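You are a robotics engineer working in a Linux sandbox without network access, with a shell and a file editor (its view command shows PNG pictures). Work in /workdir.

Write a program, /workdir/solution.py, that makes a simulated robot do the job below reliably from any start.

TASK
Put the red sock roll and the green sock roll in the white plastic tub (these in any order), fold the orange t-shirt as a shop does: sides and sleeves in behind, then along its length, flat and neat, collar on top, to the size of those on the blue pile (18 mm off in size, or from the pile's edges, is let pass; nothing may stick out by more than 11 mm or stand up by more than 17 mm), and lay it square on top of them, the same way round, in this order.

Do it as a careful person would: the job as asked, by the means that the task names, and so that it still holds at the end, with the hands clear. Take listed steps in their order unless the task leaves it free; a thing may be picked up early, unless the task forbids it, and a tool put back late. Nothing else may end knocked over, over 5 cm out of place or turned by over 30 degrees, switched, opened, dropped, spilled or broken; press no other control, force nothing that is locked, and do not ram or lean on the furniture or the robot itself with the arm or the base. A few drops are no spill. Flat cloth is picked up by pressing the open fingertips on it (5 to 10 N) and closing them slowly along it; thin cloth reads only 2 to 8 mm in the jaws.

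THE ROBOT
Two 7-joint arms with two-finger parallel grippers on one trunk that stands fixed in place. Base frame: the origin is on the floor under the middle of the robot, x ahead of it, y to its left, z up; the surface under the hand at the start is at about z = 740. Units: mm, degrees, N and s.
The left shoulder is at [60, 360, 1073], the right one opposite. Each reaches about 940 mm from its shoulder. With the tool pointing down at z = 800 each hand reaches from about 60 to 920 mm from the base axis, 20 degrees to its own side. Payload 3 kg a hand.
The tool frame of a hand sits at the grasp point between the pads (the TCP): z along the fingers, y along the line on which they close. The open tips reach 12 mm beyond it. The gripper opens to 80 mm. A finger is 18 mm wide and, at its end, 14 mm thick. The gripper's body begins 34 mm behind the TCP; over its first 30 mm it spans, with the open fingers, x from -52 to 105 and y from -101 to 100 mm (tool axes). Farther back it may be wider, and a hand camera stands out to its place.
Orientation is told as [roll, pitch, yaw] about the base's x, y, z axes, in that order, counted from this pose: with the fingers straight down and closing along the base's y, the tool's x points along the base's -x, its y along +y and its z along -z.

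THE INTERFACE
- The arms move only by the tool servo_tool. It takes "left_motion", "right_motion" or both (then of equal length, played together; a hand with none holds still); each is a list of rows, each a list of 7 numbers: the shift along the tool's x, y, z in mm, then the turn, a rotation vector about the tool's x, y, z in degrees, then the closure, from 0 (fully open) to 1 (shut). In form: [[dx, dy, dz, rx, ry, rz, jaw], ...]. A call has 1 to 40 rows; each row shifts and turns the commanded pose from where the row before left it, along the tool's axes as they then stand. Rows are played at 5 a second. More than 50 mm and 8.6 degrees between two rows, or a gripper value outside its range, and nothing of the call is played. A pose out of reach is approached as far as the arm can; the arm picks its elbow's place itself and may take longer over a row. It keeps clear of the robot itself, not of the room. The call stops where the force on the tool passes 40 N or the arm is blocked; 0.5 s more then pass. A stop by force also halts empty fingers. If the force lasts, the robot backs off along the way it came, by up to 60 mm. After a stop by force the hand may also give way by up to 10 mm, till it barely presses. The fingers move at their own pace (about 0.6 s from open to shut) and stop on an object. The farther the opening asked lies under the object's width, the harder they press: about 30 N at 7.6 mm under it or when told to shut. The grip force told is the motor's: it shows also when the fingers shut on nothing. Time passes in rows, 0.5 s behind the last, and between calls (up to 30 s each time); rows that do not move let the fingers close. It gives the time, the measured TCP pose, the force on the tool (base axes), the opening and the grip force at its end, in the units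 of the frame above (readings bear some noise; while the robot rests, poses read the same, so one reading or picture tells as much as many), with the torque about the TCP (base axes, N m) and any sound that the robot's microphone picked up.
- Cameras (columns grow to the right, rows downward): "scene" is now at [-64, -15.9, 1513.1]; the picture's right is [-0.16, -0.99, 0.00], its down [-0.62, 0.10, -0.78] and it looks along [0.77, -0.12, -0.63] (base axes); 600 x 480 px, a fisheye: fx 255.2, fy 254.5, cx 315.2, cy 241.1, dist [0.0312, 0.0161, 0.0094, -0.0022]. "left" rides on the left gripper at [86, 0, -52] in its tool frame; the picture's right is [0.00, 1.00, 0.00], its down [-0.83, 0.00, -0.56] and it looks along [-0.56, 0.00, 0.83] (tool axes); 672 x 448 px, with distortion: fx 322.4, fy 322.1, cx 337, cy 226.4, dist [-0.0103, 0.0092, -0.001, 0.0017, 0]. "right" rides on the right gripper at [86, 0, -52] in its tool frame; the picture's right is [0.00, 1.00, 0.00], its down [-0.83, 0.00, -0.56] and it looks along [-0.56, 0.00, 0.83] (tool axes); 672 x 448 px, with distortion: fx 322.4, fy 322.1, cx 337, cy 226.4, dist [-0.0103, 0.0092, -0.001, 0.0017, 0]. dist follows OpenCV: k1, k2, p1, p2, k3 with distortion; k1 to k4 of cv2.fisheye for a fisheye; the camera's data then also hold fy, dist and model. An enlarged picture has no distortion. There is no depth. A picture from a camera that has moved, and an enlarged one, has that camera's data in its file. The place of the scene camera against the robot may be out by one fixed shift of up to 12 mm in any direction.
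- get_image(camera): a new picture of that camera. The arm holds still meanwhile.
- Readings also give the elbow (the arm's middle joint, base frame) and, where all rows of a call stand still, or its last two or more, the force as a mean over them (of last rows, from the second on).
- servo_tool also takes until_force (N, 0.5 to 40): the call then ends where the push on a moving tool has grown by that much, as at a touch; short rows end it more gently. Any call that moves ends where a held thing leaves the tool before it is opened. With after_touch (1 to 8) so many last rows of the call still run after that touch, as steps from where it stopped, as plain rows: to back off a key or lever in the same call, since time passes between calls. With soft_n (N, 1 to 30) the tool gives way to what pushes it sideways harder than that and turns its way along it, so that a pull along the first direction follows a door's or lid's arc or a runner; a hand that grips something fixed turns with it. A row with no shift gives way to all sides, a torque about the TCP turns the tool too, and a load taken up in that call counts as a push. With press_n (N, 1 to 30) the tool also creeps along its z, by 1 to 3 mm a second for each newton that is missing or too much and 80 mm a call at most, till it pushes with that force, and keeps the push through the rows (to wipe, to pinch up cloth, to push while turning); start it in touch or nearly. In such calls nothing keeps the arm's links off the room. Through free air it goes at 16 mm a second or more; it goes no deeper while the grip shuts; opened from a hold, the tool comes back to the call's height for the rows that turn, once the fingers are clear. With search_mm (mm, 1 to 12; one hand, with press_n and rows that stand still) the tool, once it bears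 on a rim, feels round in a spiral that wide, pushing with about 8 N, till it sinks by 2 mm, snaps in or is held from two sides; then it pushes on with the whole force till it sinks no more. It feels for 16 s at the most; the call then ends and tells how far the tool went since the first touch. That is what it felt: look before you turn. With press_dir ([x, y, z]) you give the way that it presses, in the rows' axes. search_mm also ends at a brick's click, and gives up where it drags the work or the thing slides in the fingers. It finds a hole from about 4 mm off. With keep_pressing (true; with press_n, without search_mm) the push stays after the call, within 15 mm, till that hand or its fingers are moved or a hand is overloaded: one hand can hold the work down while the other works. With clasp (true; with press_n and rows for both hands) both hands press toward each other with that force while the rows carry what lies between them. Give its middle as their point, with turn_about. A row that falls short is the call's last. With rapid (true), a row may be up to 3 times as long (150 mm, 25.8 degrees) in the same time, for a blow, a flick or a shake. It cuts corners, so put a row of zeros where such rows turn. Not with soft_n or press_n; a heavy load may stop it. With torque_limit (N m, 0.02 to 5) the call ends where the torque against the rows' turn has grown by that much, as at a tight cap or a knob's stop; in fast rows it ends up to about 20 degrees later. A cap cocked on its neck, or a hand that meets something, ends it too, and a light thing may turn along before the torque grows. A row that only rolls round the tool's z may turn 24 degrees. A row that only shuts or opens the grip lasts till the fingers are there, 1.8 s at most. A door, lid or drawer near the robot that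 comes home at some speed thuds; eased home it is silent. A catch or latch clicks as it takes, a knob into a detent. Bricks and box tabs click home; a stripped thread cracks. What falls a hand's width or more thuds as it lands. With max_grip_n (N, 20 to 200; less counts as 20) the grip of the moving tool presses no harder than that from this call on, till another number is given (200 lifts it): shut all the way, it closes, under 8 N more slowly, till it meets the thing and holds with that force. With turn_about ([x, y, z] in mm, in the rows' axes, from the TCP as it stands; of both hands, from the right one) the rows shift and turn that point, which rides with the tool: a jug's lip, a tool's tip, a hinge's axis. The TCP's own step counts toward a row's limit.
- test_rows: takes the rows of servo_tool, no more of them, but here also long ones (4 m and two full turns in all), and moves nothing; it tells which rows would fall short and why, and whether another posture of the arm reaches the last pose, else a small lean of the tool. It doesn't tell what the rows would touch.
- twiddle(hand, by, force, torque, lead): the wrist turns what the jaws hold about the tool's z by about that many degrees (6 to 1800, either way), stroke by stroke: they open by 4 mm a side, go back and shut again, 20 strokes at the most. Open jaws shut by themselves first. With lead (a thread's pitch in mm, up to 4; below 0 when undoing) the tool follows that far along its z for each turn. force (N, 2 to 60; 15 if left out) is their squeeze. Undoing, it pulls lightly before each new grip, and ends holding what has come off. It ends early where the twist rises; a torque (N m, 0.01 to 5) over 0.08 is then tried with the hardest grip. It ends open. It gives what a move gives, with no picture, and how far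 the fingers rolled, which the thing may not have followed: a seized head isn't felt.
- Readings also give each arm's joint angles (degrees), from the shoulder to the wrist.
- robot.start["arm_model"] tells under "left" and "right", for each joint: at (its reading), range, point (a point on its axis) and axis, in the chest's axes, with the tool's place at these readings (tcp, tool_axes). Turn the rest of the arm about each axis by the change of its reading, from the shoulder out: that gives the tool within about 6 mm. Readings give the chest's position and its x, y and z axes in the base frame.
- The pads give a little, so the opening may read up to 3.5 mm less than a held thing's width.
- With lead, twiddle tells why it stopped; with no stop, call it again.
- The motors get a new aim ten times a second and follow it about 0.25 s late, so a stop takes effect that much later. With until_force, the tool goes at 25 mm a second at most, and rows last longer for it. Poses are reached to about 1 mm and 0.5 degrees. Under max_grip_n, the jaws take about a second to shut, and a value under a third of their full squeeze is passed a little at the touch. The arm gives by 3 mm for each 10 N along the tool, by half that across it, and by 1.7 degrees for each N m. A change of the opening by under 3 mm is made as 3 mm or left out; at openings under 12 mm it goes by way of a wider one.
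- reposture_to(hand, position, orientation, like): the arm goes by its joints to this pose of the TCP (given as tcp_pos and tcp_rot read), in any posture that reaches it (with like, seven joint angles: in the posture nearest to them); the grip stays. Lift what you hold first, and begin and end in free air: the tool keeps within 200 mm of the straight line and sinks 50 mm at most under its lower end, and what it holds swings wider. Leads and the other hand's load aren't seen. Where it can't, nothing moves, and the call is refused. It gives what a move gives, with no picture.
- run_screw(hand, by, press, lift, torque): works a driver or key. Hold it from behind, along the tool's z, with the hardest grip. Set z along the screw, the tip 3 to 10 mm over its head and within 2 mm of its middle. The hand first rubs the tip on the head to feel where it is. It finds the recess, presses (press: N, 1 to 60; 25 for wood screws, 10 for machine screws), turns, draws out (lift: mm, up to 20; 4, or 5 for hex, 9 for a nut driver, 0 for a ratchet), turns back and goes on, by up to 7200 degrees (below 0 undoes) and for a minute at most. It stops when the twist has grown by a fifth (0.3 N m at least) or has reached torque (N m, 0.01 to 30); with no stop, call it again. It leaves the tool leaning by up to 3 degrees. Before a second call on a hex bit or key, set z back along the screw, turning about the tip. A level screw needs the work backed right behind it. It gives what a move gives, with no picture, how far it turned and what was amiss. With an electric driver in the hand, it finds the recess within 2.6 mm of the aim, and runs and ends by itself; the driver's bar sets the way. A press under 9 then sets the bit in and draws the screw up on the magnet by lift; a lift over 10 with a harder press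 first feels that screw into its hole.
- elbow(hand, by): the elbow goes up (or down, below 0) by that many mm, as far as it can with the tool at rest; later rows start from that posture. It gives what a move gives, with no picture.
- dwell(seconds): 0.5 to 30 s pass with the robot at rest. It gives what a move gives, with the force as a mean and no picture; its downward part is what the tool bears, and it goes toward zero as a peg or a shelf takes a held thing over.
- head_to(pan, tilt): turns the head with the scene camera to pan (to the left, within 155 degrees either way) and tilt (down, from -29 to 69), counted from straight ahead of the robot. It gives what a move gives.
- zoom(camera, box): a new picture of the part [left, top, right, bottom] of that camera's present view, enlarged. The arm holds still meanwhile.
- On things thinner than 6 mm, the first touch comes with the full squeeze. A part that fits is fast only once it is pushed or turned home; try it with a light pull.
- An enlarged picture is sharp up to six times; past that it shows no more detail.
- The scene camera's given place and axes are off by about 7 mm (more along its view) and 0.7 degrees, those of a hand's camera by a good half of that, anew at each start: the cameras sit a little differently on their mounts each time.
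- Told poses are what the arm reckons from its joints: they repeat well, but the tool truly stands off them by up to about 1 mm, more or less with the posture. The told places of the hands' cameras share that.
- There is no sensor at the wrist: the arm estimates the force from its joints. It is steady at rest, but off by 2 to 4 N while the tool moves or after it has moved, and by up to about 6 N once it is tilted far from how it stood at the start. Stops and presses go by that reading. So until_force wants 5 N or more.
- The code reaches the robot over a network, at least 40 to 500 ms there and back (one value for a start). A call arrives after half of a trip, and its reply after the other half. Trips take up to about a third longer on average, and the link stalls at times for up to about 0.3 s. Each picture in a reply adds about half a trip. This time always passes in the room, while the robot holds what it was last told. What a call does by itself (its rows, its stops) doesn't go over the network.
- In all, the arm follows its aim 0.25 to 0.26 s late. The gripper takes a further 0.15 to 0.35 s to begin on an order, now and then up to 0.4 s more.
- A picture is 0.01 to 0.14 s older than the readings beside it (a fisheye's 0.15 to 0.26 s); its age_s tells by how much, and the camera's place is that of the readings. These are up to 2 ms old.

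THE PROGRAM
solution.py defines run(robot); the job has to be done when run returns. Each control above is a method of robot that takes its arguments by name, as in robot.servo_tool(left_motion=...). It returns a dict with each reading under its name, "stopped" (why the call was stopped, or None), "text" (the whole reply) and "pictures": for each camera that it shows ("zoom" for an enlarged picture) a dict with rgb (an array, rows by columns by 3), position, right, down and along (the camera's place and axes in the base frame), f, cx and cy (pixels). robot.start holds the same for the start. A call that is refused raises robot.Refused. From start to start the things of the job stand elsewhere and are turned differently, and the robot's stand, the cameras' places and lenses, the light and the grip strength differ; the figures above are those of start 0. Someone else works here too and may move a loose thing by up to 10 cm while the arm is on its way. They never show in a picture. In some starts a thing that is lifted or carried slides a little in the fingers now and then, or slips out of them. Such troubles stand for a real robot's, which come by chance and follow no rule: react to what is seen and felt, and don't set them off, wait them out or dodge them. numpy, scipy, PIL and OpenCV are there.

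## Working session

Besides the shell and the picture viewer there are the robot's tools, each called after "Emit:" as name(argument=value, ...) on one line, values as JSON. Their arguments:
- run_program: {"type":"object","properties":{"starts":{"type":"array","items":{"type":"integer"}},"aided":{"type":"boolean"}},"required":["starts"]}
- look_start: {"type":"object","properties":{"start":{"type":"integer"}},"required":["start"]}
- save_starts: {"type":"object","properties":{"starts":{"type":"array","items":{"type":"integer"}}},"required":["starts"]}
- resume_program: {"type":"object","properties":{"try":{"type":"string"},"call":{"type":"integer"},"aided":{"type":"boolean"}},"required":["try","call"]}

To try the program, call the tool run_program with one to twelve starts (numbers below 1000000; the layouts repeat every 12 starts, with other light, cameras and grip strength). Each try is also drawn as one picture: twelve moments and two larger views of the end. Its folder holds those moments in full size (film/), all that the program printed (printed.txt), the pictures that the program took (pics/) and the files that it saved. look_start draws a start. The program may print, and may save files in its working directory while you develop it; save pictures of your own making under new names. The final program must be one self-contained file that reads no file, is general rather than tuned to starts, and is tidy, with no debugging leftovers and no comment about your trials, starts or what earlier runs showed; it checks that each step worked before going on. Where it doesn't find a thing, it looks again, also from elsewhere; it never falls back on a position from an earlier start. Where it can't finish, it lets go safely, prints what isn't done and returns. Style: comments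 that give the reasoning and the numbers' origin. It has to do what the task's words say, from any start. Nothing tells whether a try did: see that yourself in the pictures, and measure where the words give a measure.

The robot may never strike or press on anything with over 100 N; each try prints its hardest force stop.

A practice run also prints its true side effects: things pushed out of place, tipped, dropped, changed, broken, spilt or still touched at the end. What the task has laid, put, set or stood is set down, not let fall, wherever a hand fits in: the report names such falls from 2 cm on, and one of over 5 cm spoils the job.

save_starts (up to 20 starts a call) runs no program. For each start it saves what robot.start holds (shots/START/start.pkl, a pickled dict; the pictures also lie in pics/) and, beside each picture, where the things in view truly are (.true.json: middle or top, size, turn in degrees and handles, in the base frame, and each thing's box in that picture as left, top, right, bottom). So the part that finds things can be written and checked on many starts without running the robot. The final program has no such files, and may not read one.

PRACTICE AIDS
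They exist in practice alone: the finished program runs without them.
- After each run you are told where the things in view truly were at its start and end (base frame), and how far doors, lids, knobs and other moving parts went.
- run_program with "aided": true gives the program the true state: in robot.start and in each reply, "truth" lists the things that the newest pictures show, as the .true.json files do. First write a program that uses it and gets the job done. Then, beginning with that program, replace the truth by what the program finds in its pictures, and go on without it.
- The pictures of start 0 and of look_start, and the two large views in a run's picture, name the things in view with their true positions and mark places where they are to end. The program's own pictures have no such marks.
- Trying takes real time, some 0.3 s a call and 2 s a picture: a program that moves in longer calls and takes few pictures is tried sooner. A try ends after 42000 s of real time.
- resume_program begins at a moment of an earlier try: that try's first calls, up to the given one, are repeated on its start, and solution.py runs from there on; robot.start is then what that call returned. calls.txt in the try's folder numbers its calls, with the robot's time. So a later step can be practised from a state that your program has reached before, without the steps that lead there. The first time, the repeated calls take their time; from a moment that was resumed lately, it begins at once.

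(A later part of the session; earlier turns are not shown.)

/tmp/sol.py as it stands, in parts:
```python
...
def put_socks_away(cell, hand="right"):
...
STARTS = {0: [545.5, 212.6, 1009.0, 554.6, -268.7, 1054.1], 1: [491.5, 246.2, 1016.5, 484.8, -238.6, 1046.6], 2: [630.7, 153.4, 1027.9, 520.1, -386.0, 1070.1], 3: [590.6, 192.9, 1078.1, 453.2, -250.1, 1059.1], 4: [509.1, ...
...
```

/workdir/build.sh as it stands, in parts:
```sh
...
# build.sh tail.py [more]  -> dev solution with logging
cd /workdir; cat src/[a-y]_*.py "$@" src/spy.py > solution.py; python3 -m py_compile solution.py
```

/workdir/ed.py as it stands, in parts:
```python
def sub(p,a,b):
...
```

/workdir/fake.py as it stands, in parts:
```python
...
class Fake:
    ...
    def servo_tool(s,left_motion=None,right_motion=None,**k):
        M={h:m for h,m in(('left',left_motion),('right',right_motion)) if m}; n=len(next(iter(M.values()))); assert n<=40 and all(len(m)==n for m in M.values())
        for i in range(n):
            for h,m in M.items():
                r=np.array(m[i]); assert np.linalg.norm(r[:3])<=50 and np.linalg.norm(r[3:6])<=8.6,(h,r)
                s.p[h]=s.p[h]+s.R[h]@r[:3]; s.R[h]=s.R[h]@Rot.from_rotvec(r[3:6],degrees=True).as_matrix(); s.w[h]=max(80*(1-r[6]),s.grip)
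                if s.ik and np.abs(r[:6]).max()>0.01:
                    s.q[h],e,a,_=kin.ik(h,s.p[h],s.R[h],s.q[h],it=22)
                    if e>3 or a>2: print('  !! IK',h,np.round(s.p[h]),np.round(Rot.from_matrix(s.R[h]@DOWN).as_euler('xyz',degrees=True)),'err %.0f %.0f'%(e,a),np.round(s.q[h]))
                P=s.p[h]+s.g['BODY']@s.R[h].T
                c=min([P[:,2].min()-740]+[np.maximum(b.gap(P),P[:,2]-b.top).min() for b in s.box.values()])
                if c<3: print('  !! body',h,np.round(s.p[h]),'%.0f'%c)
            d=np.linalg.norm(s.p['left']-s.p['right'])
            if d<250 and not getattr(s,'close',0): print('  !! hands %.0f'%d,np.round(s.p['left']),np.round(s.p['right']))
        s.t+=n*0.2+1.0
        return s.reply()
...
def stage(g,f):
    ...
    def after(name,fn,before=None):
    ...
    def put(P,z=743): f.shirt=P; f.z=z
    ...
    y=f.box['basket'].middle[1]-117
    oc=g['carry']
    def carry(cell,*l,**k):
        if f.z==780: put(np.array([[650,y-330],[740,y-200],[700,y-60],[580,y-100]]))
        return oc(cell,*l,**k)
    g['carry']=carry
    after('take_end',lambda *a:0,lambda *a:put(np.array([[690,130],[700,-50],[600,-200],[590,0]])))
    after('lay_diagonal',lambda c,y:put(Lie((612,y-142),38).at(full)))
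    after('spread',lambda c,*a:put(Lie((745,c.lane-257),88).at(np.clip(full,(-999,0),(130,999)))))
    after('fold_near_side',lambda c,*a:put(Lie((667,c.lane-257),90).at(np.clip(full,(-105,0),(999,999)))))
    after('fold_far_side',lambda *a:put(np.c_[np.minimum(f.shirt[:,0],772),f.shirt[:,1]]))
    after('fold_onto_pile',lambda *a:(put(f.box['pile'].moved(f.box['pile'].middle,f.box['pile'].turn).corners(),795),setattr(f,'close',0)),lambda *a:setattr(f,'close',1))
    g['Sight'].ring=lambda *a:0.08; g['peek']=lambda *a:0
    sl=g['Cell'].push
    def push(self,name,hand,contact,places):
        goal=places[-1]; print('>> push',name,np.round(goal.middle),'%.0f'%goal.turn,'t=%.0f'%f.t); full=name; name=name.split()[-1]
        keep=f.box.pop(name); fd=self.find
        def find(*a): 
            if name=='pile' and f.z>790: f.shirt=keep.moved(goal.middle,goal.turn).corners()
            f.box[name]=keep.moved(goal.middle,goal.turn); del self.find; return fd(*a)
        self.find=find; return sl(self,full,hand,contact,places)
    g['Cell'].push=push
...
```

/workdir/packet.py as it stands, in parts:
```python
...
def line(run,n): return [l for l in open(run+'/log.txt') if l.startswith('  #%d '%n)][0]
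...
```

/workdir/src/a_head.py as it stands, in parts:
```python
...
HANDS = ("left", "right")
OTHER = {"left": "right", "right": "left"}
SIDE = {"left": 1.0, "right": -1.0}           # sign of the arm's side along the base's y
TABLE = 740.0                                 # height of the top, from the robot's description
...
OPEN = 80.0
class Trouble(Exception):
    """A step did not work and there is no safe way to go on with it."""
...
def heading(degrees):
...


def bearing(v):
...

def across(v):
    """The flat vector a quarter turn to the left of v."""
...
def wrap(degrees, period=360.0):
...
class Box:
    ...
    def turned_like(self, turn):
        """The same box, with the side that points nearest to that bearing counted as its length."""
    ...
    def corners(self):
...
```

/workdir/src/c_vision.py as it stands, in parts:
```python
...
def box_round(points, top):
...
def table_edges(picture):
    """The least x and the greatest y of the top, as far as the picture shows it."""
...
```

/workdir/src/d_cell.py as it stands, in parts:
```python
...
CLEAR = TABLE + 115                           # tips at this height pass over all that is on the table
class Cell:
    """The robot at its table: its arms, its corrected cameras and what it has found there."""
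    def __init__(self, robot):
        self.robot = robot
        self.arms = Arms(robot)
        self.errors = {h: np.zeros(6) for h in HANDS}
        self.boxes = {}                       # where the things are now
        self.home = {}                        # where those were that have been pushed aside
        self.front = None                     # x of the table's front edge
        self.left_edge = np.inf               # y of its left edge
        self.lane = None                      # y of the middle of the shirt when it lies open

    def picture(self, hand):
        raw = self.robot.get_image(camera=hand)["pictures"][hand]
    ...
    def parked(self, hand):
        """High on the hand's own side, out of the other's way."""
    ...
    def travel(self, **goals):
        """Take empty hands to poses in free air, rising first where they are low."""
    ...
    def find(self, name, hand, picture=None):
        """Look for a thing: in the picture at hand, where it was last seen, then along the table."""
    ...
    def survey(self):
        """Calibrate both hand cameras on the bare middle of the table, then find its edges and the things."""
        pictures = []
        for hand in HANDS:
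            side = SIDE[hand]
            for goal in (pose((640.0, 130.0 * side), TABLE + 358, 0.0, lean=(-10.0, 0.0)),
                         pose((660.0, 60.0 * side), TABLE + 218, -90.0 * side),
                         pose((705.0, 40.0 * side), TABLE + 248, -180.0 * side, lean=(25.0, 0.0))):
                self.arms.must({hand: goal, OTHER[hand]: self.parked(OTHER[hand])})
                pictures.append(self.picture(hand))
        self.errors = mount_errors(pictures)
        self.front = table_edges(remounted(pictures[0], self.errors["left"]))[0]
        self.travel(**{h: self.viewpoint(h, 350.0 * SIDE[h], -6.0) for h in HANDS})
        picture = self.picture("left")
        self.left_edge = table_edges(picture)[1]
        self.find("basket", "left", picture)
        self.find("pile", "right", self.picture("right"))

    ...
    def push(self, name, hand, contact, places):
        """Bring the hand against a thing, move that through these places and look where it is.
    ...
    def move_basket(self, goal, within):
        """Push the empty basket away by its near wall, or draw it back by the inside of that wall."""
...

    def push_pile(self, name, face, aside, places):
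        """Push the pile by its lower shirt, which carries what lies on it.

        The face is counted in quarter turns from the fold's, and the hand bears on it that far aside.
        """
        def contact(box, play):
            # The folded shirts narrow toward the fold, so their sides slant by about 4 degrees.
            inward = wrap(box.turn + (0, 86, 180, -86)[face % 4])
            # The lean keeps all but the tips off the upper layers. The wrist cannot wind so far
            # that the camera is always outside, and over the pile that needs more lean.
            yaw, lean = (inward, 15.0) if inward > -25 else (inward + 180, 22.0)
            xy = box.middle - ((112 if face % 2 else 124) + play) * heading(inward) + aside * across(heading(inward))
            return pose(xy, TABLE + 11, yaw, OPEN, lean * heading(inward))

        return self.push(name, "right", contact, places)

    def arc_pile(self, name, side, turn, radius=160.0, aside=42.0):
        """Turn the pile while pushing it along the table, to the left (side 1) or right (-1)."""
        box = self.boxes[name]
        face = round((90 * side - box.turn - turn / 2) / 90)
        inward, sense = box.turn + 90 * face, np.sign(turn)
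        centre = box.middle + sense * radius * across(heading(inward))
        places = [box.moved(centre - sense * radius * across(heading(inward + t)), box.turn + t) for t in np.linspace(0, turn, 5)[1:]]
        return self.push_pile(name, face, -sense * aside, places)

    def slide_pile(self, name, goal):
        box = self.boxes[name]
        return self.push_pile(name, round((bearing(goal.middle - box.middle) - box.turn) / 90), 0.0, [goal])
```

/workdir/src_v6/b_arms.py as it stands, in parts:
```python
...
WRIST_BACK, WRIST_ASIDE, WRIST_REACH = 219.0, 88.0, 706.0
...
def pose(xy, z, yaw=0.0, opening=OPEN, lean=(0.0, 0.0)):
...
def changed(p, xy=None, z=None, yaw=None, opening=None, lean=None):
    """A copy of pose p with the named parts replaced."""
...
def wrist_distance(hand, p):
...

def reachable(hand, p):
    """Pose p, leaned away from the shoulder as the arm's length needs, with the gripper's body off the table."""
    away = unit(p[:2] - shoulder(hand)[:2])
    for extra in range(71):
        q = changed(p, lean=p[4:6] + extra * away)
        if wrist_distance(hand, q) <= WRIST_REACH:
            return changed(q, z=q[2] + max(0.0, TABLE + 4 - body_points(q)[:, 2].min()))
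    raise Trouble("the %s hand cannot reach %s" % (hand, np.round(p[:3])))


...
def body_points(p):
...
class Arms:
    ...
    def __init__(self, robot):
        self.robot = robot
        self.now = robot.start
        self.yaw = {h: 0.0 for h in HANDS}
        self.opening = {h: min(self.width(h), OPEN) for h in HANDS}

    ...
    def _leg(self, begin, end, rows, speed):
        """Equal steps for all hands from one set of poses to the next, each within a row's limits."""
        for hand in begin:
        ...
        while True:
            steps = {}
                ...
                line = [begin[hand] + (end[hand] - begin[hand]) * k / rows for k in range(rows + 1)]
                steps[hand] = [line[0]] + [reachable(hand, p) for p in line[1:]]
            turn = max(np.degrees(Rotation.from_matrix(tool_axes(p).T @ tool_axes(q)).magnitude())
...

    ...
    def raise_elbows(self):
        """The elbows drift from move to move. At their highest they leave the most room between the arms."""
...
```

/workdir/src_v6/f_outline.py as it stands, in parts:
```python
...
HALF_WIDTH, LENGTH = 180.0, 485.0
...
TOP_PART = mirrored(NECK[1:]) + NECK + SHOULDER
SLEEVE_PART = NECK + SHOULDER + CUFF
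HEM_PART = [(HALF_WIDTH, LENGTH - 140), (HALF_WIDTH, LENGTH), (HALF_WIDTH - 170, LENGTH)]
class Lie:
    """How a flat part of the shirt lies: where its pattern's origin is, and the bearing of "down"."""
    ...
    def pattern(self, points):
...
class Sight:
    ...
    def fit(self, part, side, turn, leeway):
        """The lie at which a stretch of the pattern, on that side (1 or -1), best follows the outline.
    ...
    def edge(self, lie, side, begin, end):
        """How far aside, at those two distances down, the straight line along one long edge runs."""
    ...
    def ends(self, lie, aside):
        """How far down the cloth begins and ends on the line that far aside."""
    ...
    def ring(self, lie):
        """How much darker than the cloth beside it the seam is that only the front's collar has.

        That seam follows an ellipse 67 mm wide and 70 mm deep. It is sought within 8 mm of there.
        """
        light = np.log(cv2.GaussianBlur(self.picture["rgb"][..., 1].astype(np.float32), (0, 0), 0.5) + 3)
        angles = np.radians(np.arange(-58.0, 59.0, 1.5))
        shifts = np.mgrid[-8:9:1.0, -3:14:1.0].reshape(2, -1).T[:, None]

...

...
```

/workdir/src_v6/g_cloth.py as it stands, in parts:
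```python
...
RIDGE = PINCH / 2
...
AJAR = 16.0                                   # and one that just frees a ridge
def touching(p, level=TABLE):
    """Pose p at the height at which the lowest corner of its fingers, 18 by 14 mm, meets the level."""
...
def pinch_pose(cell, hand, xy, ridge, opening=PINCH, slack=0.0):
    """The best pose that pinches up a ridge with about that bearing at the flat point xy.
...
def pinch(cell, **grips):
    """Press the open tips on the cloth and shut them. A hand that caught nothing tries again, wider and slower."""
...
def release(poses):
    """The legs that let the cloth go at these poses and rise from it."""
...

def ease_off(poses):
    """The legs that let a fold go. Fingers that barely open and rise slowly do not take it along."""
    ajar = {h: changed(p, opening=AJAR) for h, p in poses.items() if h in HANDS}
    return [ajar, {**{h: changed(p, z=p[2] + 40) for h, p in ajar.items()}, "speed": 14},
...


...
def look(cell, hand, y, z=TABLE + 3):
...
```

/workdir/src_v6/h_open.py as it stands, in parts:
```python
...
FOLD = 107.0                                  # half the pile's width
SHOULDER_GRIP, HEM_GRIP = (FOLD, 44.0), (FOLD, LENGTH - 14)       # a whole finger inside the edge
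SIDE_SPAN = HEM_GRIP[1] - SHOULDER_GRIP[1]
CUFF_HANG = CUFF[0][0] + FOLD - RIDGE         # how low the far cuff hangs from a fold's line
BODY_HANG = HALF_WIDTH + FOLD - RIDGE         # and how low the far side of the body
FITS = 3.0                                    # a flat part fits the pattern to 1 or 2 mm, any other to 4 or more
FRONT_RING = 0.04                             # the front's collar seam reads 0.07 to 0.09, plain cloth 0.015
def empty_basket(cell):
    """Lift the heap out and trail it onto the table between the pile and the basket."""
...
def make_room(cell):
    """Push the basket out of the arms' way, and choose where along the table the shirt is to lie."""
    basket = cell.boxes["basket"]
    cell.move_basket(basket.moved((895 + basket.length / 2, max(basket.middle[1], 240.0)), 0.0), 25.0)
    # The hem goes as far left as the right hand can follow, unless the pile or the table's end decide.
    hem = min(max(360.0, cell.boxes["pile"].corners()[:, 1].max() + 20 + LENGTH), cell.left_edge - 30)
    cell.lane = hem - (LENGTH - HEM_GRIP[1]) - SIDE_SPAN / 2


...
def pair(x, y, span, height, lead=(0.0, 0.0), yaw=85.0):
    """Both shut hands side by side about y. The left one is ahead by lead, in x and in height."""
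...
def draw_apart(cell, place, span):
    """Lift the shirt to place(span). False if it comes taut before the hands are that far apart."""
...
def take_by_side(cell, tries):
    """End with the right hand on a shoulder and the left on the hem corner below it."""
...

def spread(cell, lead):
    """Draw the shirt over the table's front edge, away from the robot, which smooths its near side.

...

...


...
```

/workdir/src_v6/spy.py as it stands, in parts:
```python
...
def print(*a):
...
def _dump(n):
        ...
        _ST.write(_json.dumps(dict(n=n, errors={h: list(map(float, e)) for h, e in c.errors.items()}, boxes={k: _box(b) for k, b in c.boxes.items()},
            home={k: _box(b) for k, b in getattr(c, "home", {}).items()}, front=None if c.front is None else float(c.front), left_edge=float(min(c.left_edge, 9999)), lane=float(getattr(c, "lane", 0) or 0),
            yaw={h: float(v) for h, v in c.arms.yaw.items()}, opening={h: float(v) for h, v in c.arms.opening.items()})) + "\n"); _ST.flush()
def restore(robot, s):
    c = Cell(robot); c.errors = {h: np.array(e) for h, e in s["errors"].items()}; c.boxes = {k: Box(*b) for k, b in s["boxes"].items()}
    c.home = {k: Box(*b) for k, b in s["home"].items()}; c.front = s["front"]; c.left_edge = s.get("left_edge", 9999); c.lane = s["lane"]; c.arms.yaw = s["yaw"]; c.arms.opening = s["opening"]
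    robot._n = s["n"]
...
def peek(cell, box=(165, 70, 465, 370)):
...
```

```bash
cd /workdir
python3 - <<'E'
from ed import sub
# --- reach: the table's edge is known to the arms
sub('src/b_arms.py','''def reachable(hand, p):
    """Pose p, leaned away from the shoulder as the arm's length needs, with the gripper's body off the table."""''','''def reachable(hand, p, front=0.0):
    """Pose p, leaned away from the shoulder as the arm's length needs.

    It is raised if the gripper's body would then touch the table, which begins at x = front.
    """''')
sub('src/b_arms.py','''            return changed(q, z=q[2] + max(0.0, TABLE + 4 - body_points(q)[:, 2].min()))''','''            body = body_points(q)
            return changed(q, z=q[2] + TABLE + 4 - body[body[:, 0] > front - 25, 2].min(initial=TABLE + 4))''')
sub('src/b_arms.py','''        self.yaw = {h: 0.0 for h in HANDS}
''','''        self.front = 0.0                      # x of the table's front edge, once it is known
        self.yaw = {h: 0.0 for h in HANDS}
''')
sub('src/b_arms.py','[reachable(hand, p) for p in line[1:]]','[reachable(hand, p, self.front) for p in line[1:]]')
sub('src/d_cell.py','self.front = table_edges(','self.front = self.arms.front = table_edges(')
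sub('src/spy.py','c.front = s["front"];','c.front = c.arms.front = s["front"];')
s=open('src/d_cell.py').read(); i=s.index('    def push_pile(')
open('src/d_cell.py','w').write(s[:i]+'''    def push_pile(self, name, face, aside, places):
        """Push the pile by its lower shirt, which carries what lies on it.

        The face is counted in quarter turns from the fold's, and the hand bears on it that far aside.
        """
        # The folded shirts narrow toward the fold, so their sides slant by about 4 degrees.
        slant = (0, 86, 180, -86)[face % 4]
        # The lean keeps all but the tips off the upper layers. The wrist cannot wind so far that
        # the camera is always on the outside, and over the pile it needs more lean.
        flip, lean = (0, 15.0) if min(wrap(p.turn + slant) for p in places) > -45 else (180, 22.0)

        def contact(box, play):
            inward = wrap(box.turn + slant)
            xy = box.middle - ((112 if face % 2 else 124) + play) * heading(inward) + aside * across(heading(inward))
            return pose(xy, TABLE + 11, inward + flip, OPEN, lean * heading(inward))

        return self.push(name, "right", contact, places)

    def turn_pile(self, name, turn, side):
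        """Turn the pile by pushing it in arcs along the table, to the left (side 1) or right (-1).

        It follows an arc of 210 mm radius if the hand bears 40 mm off its middle. After 50 degrees
        the next face takes over, so a quarter turn takes it 300 mm along and hardly at all across.
        """
        for _ in range(4):
            box = self.boxes[name]
            if abs(turn - box.turn) < 12:
                return
            sense = np.sign(turn - box.turn)
            face = round((90 * side - box.turn - 15 * sense) / 90)
            inward = box.turn + 90 * face
            step = sense * min(abs(turn - box.turn), 50 + sense * (90 * side - inward))
            centre = box.middle + sense * 210 * across(heading(inward))
            self.push_pile(name, face, -sense * 40, [box.moved(centre - sense * 210 * across(heading(inward + t)), box.turn + t)
                                                     for t in np.linspace(0, step, 5)[1:]])

    def slide_pile(self, name, goal, within):
        """Push the pile until it is seen within that many mm of the box goal, and half as many degrees."""
        for _ in range(4):
            box = self.boxes[name]
            way = goal.middle - box.middle
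            if np.linalg.norm(way) < within and abs(goal.turn - box.turn) < within / 2:
                return
            # The far face is out of reach.
            face = max((k for k in range(4) if heading(box.turn + 90 * k)[0] > -0.7), key=lambda k: way @ heading(box.turn + 90 * k))
            inward = heading(goal.turn + 90 * face)
            # It takes a run to steer the pile or to turn it. What is too much is pushed back next.
            run = max(1.5 * abs(way @ across(inward)), 2.5 * abs(goal.turn - box.turn))
            extra = max(0.0, run - way @ inward) if abs(inward[1]) > 0.7 else 0.0
            self.push_pile(name, face, 0.0, [goal.moved(goal.middle + extra * inward, goal.turn)])
''')
# --- opening: end face down with the far side folded
s=open('src/h_open.py').read(); i=s.index('def spread(')
open('src/h_open.py','w').write(s[:i]+'''def spread(cell, lead, further):
    """Draw the shirt over the table's front edge, away from the robot, which smooths its near side.

    What lay beyond the grips comes to lie on top. The left hand is ahead by lead along the cloth if it
    holds the hem's corner, not the fold's line. The right one ends that much further on than the left.
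    """
    def at(x, height, slope):
        poses = pair(cell.front + x, cell.lane, SIDE_SPAN, height, lead * heading(slope))
        poses["right"][0] += further * max(x, 0) / 300
        return poses

    draw_apart(cell, lambda span: pair(620, cell.lane, span, CUFF_HANG + 40, (0.0, lead)), SIDE_SPAN)
    end = at(300 if lead else 310, 35, 35)
    carry(cell, at(-60, CUFF_HANG + 20, 90), at(-60, 200, 90), at(70, 120, 55), {**at(260, 70, 40), "speed": 40},
          {**end, "speed": 25}, *release(end))


def open_out(cell, tries):
    """Lay the shirt face down with its collar to the right and its far side folded in.

    Returns the sight of it, and the lies of its near sleeve and of its near hem corner.
    """
    cell.arms.raise_elbows()
    take_by_side(cell, tries)
    spread(cell, 60.0, 0.0)
    for turned in range(4):
        sight = look(cell, "left", cell.lane - 20)
        top, hem = sight.fit(TOP_PART, -1, 90.0, 30.0), sight.fit(HEM_PART, -1, 90.0, 30.0)
        right, left = top.at((-FOLD, SHOULDER_GRIP[1])), hem.at((-FOLD, HEM_GRIP[1]))
        span, misfit = np.linalg.norm(left - right), max(top.misfit, hem.misfit)
        note("spread", top, hem, span, sight.ring(top))
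        if turned and sight.ring(top) < FRONT_RING and misfit < FITS and abs(span - SIDE_SPAN) < 20:
            return sight, top, hem
        if turned == 3 or misfit > FITS + 1.5 or not SIDE_SPAN - 80 < span < SIDE_SPAN + 25:
            break
        # Taken by the near fold's line and spread again, the shirt turns over with that side folded in.
        ridge = bearing(left - right)
        pinch(cell, right=pinch_pose(cell, "right", right, ridge), left=pinch_pose(cell, "left", left, ridge - 180))
        spread(cell, 0.0, 40.0)               # far enough for the near cuff to come onto the table
    raise Trouble("the shirt does not lie open")
''')
sub('src/h_open.py','''    """Push the basket out of the arms' way, and choose where along the table the shirt is to lie."""
    basket = cell.boxes["basket"]
    cell.move_basket(basket.moved((895 + basket.length / 2, max(basket.middle[1], 240.0)), 0.0), 25.0)
    # The hem goes as far left as the right hand can follow, unless the pile or the table's end decide.
    hem = min(max(360.0, cell.boxes["pile"].corners()[:, 1].max() + 20 + LENGTH), cell.left_edge - 30)
    cell.lane = hem - (LENGTH - HEM_GRIP[1]) - SIDE_SPAN / 2
''','''    """Push the basket and the pile out of the way, and choose where along the table the shirt is to lie."""
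    basket, pile = cell.boxes["basket"], cell.boxes["pile"]
    cell.move_basket(basket.moved((895 + basket.length / 2, max(basket.middle[1], 240.0)), 0.0), 25.0)
    if pile.middle[1] > PILE_WAITS + 25:
        cell.slide_pile("pile", pile.moved((pile.middle[0] - 10, PILE_WAITS), pile.turn), 25.0)
    cell.hem = min(HEM_AT, cell.left_edge - 20)
    cell.lane = cell.hem - 5 - (LENGTH - HEM_GRIP[1]) - SIDE_SPAN / 2
''')
sub('src/h_open.py','''FITS = 3.0 ''','''HEM_AT = 368.0                                # as far left as the right hand can follow
PILE_WAITS = -425.0                           # from here a quarter turn brings the pile up to the folded shirt
FITS = 3.0 ''')
sub('src/h_open.py','''BODY_HANG = HALF_WIDTH + FOLD - RIDGE         # and how low the far side of the body
''','')
sub('src/d_cell.py','''        self.lane = None                      # y of the middle of the shirt when it lies open
''','''        self.lane = None                      # y of the middle of the shirt when it lies open
        self.hem = None                       # and of its hem
''')
sub('src/f_outline.py','''It is sought within 8 mm of there.
''','''It is sought within 8 mm of there,
        on the near side only, since a folded sleeve may lie on the other.
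''')
sub('src/f_outline.py','np.arange(-58.0, 59.0, 1.5)','np.arange(-62.0, 0.0, 1.0)')
sub('src/spy.py','lane=float(getattr(c, "lane", 0) or 0),','lane=float(getattr(c, "lane", 0) or 0), hem=float(c.hem or 0),')
sub('src/spy.py','c.lane = s["lane"];','c.lane = s["lane"]; c.hem = s["hem"];')
E
cat > src/i_fold.py <<'E'


# ---------------------------------------------------------------- folding
# The shirt lies face down along the table, collar to the right, with its far side folded in.
# The near side is folded in too, then the collar's half is laid over the hem's. The hands cannot
# turn that packet without spoiling it, so the pile is turned to meet it, and back afterwards.

WIDTH = 210.0                                 # the pile's shirts look 205 to 215 mm wide
PACKET = 236.0                                # and 228 to 244 mm long
INSET = 18.0                                  # the near fold lies this far inside the table's edge
LOOP = 9.0                                    # cloth that goes into the round of a fold
CUFF_GRIP, CORNER_GRIP = (-256.0, 130.0), (-168.0, LENGTH - 12)   # 17 mm in from the near corners
SHOULDER_DEPTH, SHOULDER_PINCH, ARCH, STROKE = 9.0, 36.0, 150.0, 0.0
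NOSE_PINCH, NOSE_LIFT = 40.0, 125.0


def fold_near_side(cell, sight, top, hem):
    """Draw the shirt in by its near cuff and hem corner, and lay that side over."""
    span = (60.0, LENGTH - 20)
    fold = top.at(np.c_[sight.edge(top, 1, *span), span])
    lie = Lie(fold[0], bearing(fold[1] - fold[0]))
    grips = {"right": top.at(CUFF_GRIP), "left": hem.at(CORNER_GRIP)}
    aside, down = (dict(zip(grips, v)) for v in lie.pattern(list(grips.values())).T)
    flap = {h: -aside[h] - WIDTH for h in HANDS}
    note("far fold", top.pattern(fold[0]), hem.pattern(fold[1]), lie, flap["right"], flap["left"], sight.fit(SLEEVE_PART, -1, top.turn, 5.0))
    if not (110 < flap["right"] < 190 and 25 < flap["left"] < 100):
        raise Trouble("the far side is not folded as it should be")
    pinch(cell, right=pinch_pose(cell, "right", grips["right"], top.turn - 80, 46.0),
          left=pinch_pose(cell, "left", grips["left"], hem.turn - 135, 46.0))
    held = {h: cell.arms.at(h) for h in HANDS}

    def at(share, rise, speed):
        return {**{h: changed(p, xy=(cell.front + INSET - flap[h] + share * (2 * flap[h] - LOOP), cell.hem - 12 - down["left"] + down[h]),
                              z=TABLE + 14 + rise * (flap[h] - 14), lean=(0, 0)) for h, p in held.items()}, "speed": speed}

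    # The arc stays a tenth inside the circle about the fold, so that the rest of the shirt is not pulled.
    end = at(1, 0, 18)
    carry(cell, {h: changed(p, z=TABLE + 14) for h, p in held.items()}, at(0, 0, 26),
          at(0.12, 0.55, 30), at(0.5, 0.85, 30), at(0.85, 0.5, 30), end, *ease_off(end))


def pinch_ends(cell, far, spots, ridge, opening):
    """Pinch the right end of the folded shirt at a far and a near spot. Returns the two poses.

    The hands pass each other only if the far one leans no other way than along its arm and the
    near one leans back, with their cameras turned away from each other.
    """
    near, side = OTHER[far], SIDE[far]
    turn = {far: ridge - 22 * side, near: ridge + 8 * side}
    grips = {}
    for hand, spot in zip((far, near), spots):
        # A small cant brings the outer finger down to the table while the inner one is on the cloth.
        p = pose(spot, TABLE, turn[hand] - 180 * side * (hand == far), opening,
                 3 * across(heading(turn[hand])) + 28 * (hand == near) * heading(turn[hand]))
        while wrist_distance(hand, p) > WRIST_REACH and np.linalg.norm(p[4:6]) < 40:
            p[4:6] += heading(turn[hand])
        grips[hand] = touching(p)
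    cell.travel(**{h: changed(p, xy=p[:2] + (0, 130 * SIDE[h]), z=CLEAR + 40) for h, p in grips.items()})
    cell.arms.raise_elbows()
    pinch(cell, **grips)
    return {h: cell.arms.at(h) for h in HANDS}


def part_hands(cell):
    """Take the hands apart, each toward its own side, before they go anywhere else."""
    cell.travel(**{h: changed(p, xy=p[:2] + (0, 130 * SIDE[h]), z=max(p[2], CLEAR + 40)) for h in HANDS for p in [cell.arms.at(h)]})


def lengthwise(sight):
    """The box round a folded shirt that lies along the table, and a lie at its middle."""
    box = box_round(sight.points, TABLE).turned_like(90.0)
    return box, Lie(box.middle, box.turn)


def fold_in_half(cell):
    """Take the shoulders and lay them on the hem."""
    sight = look(cell, "left", cell.lane - 20, TABLE + 6)
    box, lie = lengthwise(sight)
    near, far = (sight.edge(lie, side, -200.0, 220.0) for side in (-1, 1))
    collar, hem = -box.length / 2, sight.ends(lie, 0.0)[1]
    note("strip", box, near, far, far - near, hem)
    if np.abs(far - near - WIDTH).max() > 45 or abs(box.length - LENGTH) > 30:
        raise Trouble("the sides are not folded as they should be")
    middle, half = (far + near) / 2, max((far[0] - near[0]) / 2 - 19, 84.0)
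    spots = np.array([(aside, sight.ends(lie, aside)[0] + SHOULDER_DEPTH) for aside in (middle[0] + half, middle[0] - half)])
    note("shoulders", spots - (0, collar))
    held = pinch_ends(cell, "left", lie.at(spots), lie.turn - 90, SHOULDER_PINCH)
    # The cloth in the pinch unfolds forward when it is let go, so the hands stop that much short.
    ways = {h: lie.at((middle[1] - middle[0], hem + collar - 2 * spot[1] - 12)) - lie.origin for h, spot in zip(HANDS, spots)}

    def at(share, rise, speed):
        return {**{h: changed(p, xy=p[:2] + share * ways[h], z=TABLE + 22 + rise * (ARCH - 22), lean=p[4:6] * (h == "right"))
                   for h, p in held.items()}, "speed": speed}

    end = at(1, 0, 20)
    ajar = {h: changed(end[h], opening=AJAR + 8) for h in HANDS}
    off = [ajar, {**{h: changed(p, xy=p[:2] + (0, STROKE), z=p[2] + 8) for h, p in ajar.items()}, "speed": 12}] if STROKE else []
    carry(cell, *(at(share, rise, 36) for share, rise in ((0.05, 0.3), (0.2, 0.8), (0.4, 1), (0.5, 1), (0.7, 0.72), (0.9, 0.28))),
          end, *off, *ease_off(off[-1] if off else end)[bool(off):])
    part_hands(cell)


def see_packet(cell):
    sight = look(cell, "left", cell.hem - 130, TABLE + 14)
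    box, lie = lengthwise(sight)
    near, far = (sight.edge(lie, side, -90.0, 90.0) for side in (-1, 1))
    note("packet", box, near, far, far - near, [sight.ends(lie, a) for a in (-80, -55, 0, 55, 80)])
    if abs(box.length - PACKET) > 45 or abs(box.width - WIDTH) > 45:
        raise Trouble("the shirt is not folded to the pile's size")
    return sight, box, lie, near, far


def draw_onto_pile(cell):
    """Take the packet by the ends of its fold and draw it up onto the pile."""
    sight, box, lie, near, far = see_packet(cell)
    pile = cell.boxes["pile"]
    middle, half = (far[0] + near[0]) / 2, max((far[0] - near[0]) / 2 - 16, 88.0)
    # The outer finger comes down just clear of the fold.
    nose = np.mean([sight.ends(lie, middle + side * (half - 12))[0] for side in (1, -1)])
    spots = np.array([(middle + side * half, nose + NOSE_PINCH / 2 - 5) for side in (1, -1)])
    held = pinch_ends(cell, "right", lie.at(spots), lie.turn - 90, NOSE_PINCH)
    goal = Lie(pile.middle, pile.turn).at(np.c_[spots[:, 0], [12 - box.length / 2] * 2])
    ways = {h: end - begin for h, begin, end in zip(("right", "left"), lie.at(spots), goal)}
    length = np.linalg.norm(ways["right"] + ways["left"]) / 2

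    def at(left, height, speed):
        # The way across is made up in the first 140 mm, so that the rest trails in line with the pile.
        moved = {h: way + left * heading(pile.turn) for h, way in ways.items()}
        if left > length - 140:
            moved = {h: (way + (length - 140) * heading(pile.turn)) * (length - left) / 140 for h, way in ways.items()}
        return {**{h: changed(p, xy=p[:2] + moved[h], z=TABLE + height, lean=p[4:6] * (h == "left")) for h, p in held.items()}, "speed": speed}

    top = pile.top - TABLE
    end = at(0, top + 7, 16)
    carry(cell, at(length - 12, 50, 20), at(length - 60, NOSE_LIFT, 30), at(length - 140, NOSE_LIFT, 30), at(70, 0.8 * NOSE_LIFT, 30),
          at(20, top + 17, 24), end, *ease_off({h: changed(end[h], opening=NOSE_PINCH) for h in HANDS}, 28.0))
    part_hands(cell)


def fold_and_stack(cell, tries):
    fold_near_side(cell, *open_out(cell, tries))
    fold_in_half(cell)
    box = see_packet(cell)[1]
    cell.travel(left=cell.parked("left"))
    pile = cell.find("pile", "right")
    cell.turn_pile("pile", box.turn, 1)
    cell.slide_pile("pile", pile.moved(box.middle - (box.length + 105) * heading(box.turn), box.turn), 14.0)
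    note("pile", cell.boxes["pile"])
    draw_onto_pile(cell)


def put_back(cell):
    """Return what was pushed aside."""
    if "pile" in cell.home:
        cell.travel(left=cell.parked("left"))
        cell.boxes["full pile"] = cell.boxes["pile"]
        cell.turn_pile("full pile", cell.home["pile"].turn, -1)
        cell.slide_pile("full pile", cell.home["pile"], 25.0)
    if "basket" in cell.home:
        cell.move_basket(cell.home["basket"], 28.0)
E
python3 - <<'E'
from ed import sub
sub('/workdir/src/g_cloth.py','''def ease_off(poses):''','''def ease_off(poses, opening=AJAR):''')
sub('/workdir/src/g_cloth.py','''ajar = {h: changed(p, opening=AJAR) for h''','''ajar = {h: changed(p, opening=opening) for h''')
sub('/workdir/src/i_fold.py','''*ease_off({h: changed(end[h], opening=NOSE_PINCH) for h in HANDS}, 28.0))''','''*ease_off(end, 28.0))''')
s=open('/workdir/fake.py').read()
a=s.index("    after('spread'"); b=s.index("    sl=g['Cell'].push")
s=s[:a]+'''    after('spread',lambda c,lead,fur:put(Lie((745,c.lane-257),88).at(np.clip(full,(-999,0),(130,999))) if lead else Lie((808,c.lane-250),95).at(np.clip(full,(-999,0),(107,999)))))
    after('fold_near_side',lambda c,*a:put(Lie((653,c.hem-485),90).at(np.clip(full,(-105,0),(105,999)))))
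    after('fold_in_half',lambda c:(put(g['Box']((653,c.hem-118),90,236,210,0).corners(),754),setattr(f,'close',0)),lambda *a:setattr(f,'close',1))
    after('draw_onto_pile',lambda *a:(put(f.box['pile'].corners(),795),setattr(f,'close',0)),lambda *a:setattr(f,'close',1))
    g['Sight'].ring=lambda s,lie:0.08 if lie.turn<92 else 0.0; g['peek']=lambda *a:0
'''+s[b:]
s=s.replace("c=min([P[:,2].min()-740]+","c=min([P[P[:,0]>520,2].min(initial=999)-740]+")
open('/workdir/fake.py','w').write(s)
E
cat > src/x13.py <<'E'

def note(what, *a):
    print(what, *[("[%s %.1f m%.1f]" % (x.origin, x.turn, x.misfit)) if isinstance(x, Lie) else "[%s %.1f %.0fx%.0f]" % (x.middle, x.turn, x.length, x.width) if isinstance(x, Box) else str(np.round(x, 3 if np.size(x) == 1 else 0).tolist()) for x in a])

def which(robot):
    return min(STARTS, key=lambda n: np.linalg.norm(np.array(STARTS[n]) - np.r_[robot.start["left_tcp_pos"], robot.start["right_tcp_pos"]]))

def inspect(cell, name):
    pile = cell.boxes[name]
    sight = look(cell, "right", pile.middle[1], pile.top + 14)
    note("stacked", box_round(sight.points, 0).turned_like(pile.turn), pile)
    cell.travel(right=pose(pile.middle + (-150, 0), TABLE + 130, 0, OPEN, (25, 0))); cell.picture("right")
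    cell.travel(right=pose(pile.middle + (-20, -190), TABLE + 130, 90, OPEN, (0, 25))); cell.picture("right")

def run(robot):
    global SHOULDER_DEPTH, SHOULDER_PINCH, ARCH, STROKE, NOSE_PINCH, NOSE_LIFT
    cell = Cell(robot); arms = cell.arms
    n = which(robot)
    SHOULDER_DEPTH, SHOULDER_PINCH = ((10.0, 38.0), (4.0, 30.0))[n % 2]; STROKE = (0.0, 22.0)[n // 2 % 2]
    NOSE_PINCH, NOSE_LIFT, ARCH = ((40.0, 125.0, 150.0), (30.0, 100.0, 120.0), (50.0, 125.0, 175.0))[n // 4]
    print("variant", n, SHOULDER_DEPTH, SHOULDER_PINCH, STROKE, NOSE_PINCH, NOSE_LIFT, ARCH)
    try:
        cell.survey()
        put_socks_away(cell)
        empty_basket(cell)
        make_room(cell); note("room", cell.boxes["basket"], cell.boxes["pile"], cell.lane)
        fold_and_stack(cell, 2)
        cell.travel(left=cell.parked("left"))
        inspect(cell, "pile")
    except (Trouble, Lost) as t:
        print("TROUBLE", t); peek(cell)
        return
    try:
        put_back(cell); note("back", *cell.boxes.values(), *cell.home.values())
        inspect(cell, "full pile")
    except Trouble as t:
        print("TROUBLE", t)
E
python3 fake.py src/x13.py 2 6 2>&1 | cut -c1-200 | awk '!/!!/ || c[$2 $3]++<6' | tail -90
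```

```text
===== 2
variant 2 10.0 38.0 22.0 40.0 125.0 150.0
>> push basket [1052.  240.] 0 t=43
room [[1051.  240.] 0.0 320x238] [[ 684.4 -527.4] -7.0 232x212] 133.0
>> take_end t=65
>> lay_diagonal t=88
sleeve [[610.4 -81.4] 37.7 m0.5] [[552.7 245. ] -17.7 m4.3]
>> spread t=103
spread [[ 745.8 -125.1] 88.0 m0.4] [[ 743.8 -123.2] 87.9 m0.4] 429.046 0.08
>> spread t=124
spread [[ 808.2 -118.2] 95.0 m0.4] [[ 807.7 -115.9] 95.1 m0.4] 429.2 0.0
>> fold_near_side t=138
far fold [108.0, 60.0] [108.0, 462.0] [[910.9 -49.1] 95.1 m0.0] 154.095 66.27 [[ 807.  -118.2] 94.8 m0.8]
>> fold_in_half t=152
strip [[652.8 123. ] 90.0 484x213] [-104.0, -104.0] [104.0, 104.0] [209.0, 209.0] 242.25
shoulders [[85.0, 36.0], [-85.0, 37.0]]
packet [[653.5 247.5] 90.0 238x212] [-105.0, -105.0] [105.0, 105.0] [210.0, 210.0] [[-119.0, 119.0], [-119.0, 119.0], [-119.0, 119.0], [-119.0, 119.0], [-119.0, 119.0]]
>> push pile [ 611. -340.] 50 t=186
>> push pile [ 661. -204.] 90 t=202
>> push pile [654. -96.] 90 t=216
pile [[654.2 -96. ] 90.0 230x210]
>> draw_onto_pile t=229
packet [[653.5 247.5] 90.0 238x212] [-105.0, -105.0] [105.0, 105.0] [210.0, 210.0] [[-119.0, 119.0], [-119.0, 119.0], [-119.0, 119.0], [-119.0, 119.0], [-119.0, 119.0]]
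stacked [[653.5 -96. ] 90.0 230x206] [[654.2 -96. ] 90.0 230x210]
>> push full pile [ 579. -257.] 40 t=267
>> push full pile [ 628. -418.] -7 t=280
>> push full pile [ 684. -528.] -7 t=297
>> push basket [708. 198.] 2 t=310
back [[708.6 198.2] 2.1 314x237] [[654.2 -96. ] 90.0 230x210] [[ 934.5 -455. ] -86.0 189x139] [[ 686.8 -527.3] -7.1 239x218] [[708.2 198.1] 2.0 314x237] [[ 684.6 -526.1] -7.0 232x211]
stacked [[ 684.2 -527.6] -7.0 230x209] [[ 686.8 -527.3] -7.1 239x218]
t=333
===== 6
variant 6 10.0 38.0 22.0 30.0 100.0 120.0
>> push basket [1052.  466.] 0 t=43
>> push pile [ 691. -425.] 1 t=57
room [[1051.   465.8] 0.0 320x237] [[ 692.4 -425.6] 1.0 233x212] 135.5
>> take_end t=84
>> lay_diagonal t=106
sleeve [[610.7 -81.6] 37.8 m0.5] [[553.5 250. ] -18.3 m4.4]
>> spread t=121
spread [[ 745.2 -122.5] 88.0 m0.5] [[ 744.  -120.6] 88.0 m0.4] 428.864 0.08
>> spread t=142
spread [[ 807.5 -115.5] 94.9 m0.4] [[ 807.  -113.6] 95.0 m0.4] 428.852 0.0
>> fold_near_side t=156
far fold [109.0, 60.0] [108.0, 463.0] [[910.9 -46.4] 95.1 m0.0] 154.656 66.153 [[ 807.  -115.7] 94.8 m0.9]
>> fold_in_half t=170
strip [[652.8 126. ] 90.0 484x213] [-104.0, -104.0] [104.0, 104.0] [209.0, 209.0] 240.75
shoulders [[85.0, 36.0], [-85.0, 36.0]]
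packet [[653.5 249.7] 90.0 240x211] [-105.0, -105.0] [105.0, 105.0] [210.0, 210.0] [[-118.0, 119.0], [-118.0, 119.0], [-118.0, 120.0], [-119.0, 119.0], [-118.0, 119.0]]
>> push pile [ 617. -268.] 50 t=204
>> push pile [ 668. -133.] 90 t=219
>> push pile [653. -95.] 90 t=233
pile [[654.2 -95.2] 90.0 231x210]
>> draw_onto_pile t=246
packet [[653.5 249.7] 90.0 240x211] [-105.0, -105.0] [105.0, 105.0] [210.0, 210.0] [[-118.0, 119.0], [-118.0, 119.0], [-118.0, 120.0], [-119.0, 119.0], [-118.0, 119.0]]
stacked [[653.5 -95.2] 90.0 228x206] [[654.2 -95.2] 90.0 231x210]
>> push full pile [ 579. -256.] 40 t=284
>> push full pile [ 629. -386.] 1 t=297
>> push full pile [ 701. -214.] 1 t=314
>> push basket [713. 466.] -3 t=328
back [[713.8 465.9] -3.1 315x238] [[654.2 -95.2] 90.0 231x210] [[ 933.8 -177.4] -82.9 188x141] [[ 703.3 -213.7] 1.2 238x218] [[713.4 465.9] -3.0 314x238] [[ 700.9 -213.6] 1.0 232x211]
stacked [[ 701.  -213.7] 1.3 229x210] [[ 703.3 -213.7] 1.2 238x218]
t=350
```

```bash
cd /workdir && python3 - <<'E'
from ed import sub
sub('src/h_open.py','''    cell.lane = cell.hem - 5 - (LENGTH - HEM_GRIP[1]) - SIDE_SPAN / 2
''','''    # While the shirt is spread, its shoulder has to pass the tub.
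    passing = cell.boxes["tub"].corners()[:, 1].max() + 50 + LENGTH - SHOULDER_GRIP[1]
    cell.lane = min(max(cell.hem - 5, passing), cell.left_edge - 20) - (LENGTH - HEM_GRIP[1]) - SIDE_SPAN / 2
''')
sub('src/d_cell.py','50 + sense * (90','47 + sense * (90')
sub('src/d_cell.py','After 50 degrees','After 47 degrees')
E
python3 fake.py src/x13.py 6 0 2>&1 | cut -c1-160 | grep -E "!!|room|TROUB|Error|^t=" | head; ./build.sh src/starts.py src/x13.py
```

```text
room [[1051.   465.8] 0.0 320x237] [[ 692.4 -425.6] 1.0 233x212] 188.068
  !! body right [739. 139. 764.] 2
  !! body right [739. 139. 764.] 2
  !! body right [739. 139. 764.] 2
  !! body right [739. 139. 764.] 2
  !! body right [739. 139. 764.] 2
  !! body right [739. 139. 764.] 2
  !! body right [739. 139. 764.] 2
  !! body right [739. 139. 764.] 2
  !! body right [739. 139. 764.] 2
```

```bash
cd /workdir && sed -i 's/(box.length + 105)/(box.length + 122)/' src/i_fold.py && python3 fake.py src/x13.py 6 0 8 2>&1 | cut -c1-160 | grep -E "!!|room|TROUB|Error|^t=|push" | head -40; ./build.sh src/starts.py src/x13.py
```

```text
>> push basket [1052.  466.] 0 t=43
>> push pile [ 691. -425.] 1 t=57
room [[1051.   465.8] 0.0 320x237] [[ 692.4 -425.6] 1.0 233x212] 188.068
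>> push pile [ 626. -276.] 47 t=205
>> push pile [ 682. -133.] 90 t=221
>> push pile [653. -87.] 90 t=235
>> push pile [ 653. -112.] 90 t=248
>> push full pile [ 587. -265.] 43 t=299
>> push full pile [ 645. -404.] 1 t=312
>> push full pile [ 701. -214.] 1 t=329
>> push basket [713. 466.] -3 t=343
t=365
>> push basket [1053.  379.] 0 t=43
>> push pile [ 689. -425.] 15 t=56
room [[1051.8  378. ] 0.0 318x238] [[ 691.1 -425. ] 14.8 232x211] 135.5
>> push pile [ 631. -325.] 47 t=202
>> push pile [ 688. -183.] 90 t=217
>> push pile [ 653. -112.] 90 t=231
>> push full pile [ 587. -265.] 43 t=282
>> push full pile [ 638. -354.] 15 t=295
>> push full pile [ 705. -411.] 15 t=311
>> push basket [734. 379.] -9 t=325
t=347
>> push basket [1052.  398.] 0 t=43
>> push pile [ 691. -425.] 1 t=56
room [[1051.8  398.2] 0.0 318x237] [[ 692.  -424.9] 0.9 231x211] 135.5
>> push pile [ 625. -275.] 47 t=203
>> push pile [ 682. -132.] 90 t=218
>> push pile [653. -86.] 90 t=232
>> push pile [ 653. -112.] 90 t=245
>> push full pile [ 587. -265.] 43 t=296
>> push full pile [ 645. -404.] 1 t=309
>> push full pile [ 701. -315.] 1 t=326
>> push basket [735. 398.] 3 t=339
t=361
```

```bash
cd /workdir && python3 - <<'E'
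from ed import sub
sub('src/d_cell.py','47 + sense * (90','50 + 4 * side + sense * (90')
sub('src/d_cell.py','''After 47 degrees
        the next face takes over, so a quarter turn takes it 300 mm along and hardly at all across.''','''Half way the next
        face takes over. A quarter turn takes it 300 mm along, and 35 mm toward the robot on the way left.''')
E
python3 fake.py src/x13.py 6 0 3 2>&1 | cut -c1-160 | grep -E "!!|TROUB|Error|^t=|push pile" | head -40; ./build.sh src/starts.py src/x13.py
```

```text
>> push pile [ 691. -425.] 1 t=57
>> push pile [ 606. -259.] 54 t=205
>> push pile [ 646. -136.] 90 t=221
>> push pile [ 653. -112.] 90 t=234
t=349
>> push pile [ 689. -425.] 15 t=56
>> push pile [ 612. -309.] 54 t=202
>> push pile [ 652. -186.] 90 t=218
>> push pile [ 653. -112.] 90 t=231
t=347
>> push pile [ 608. -261.] 54 t=186
>> push pile [ 648. -137.] 90 t=202
>> push pile [ 653. -112.] 90 t=215
t=327
```

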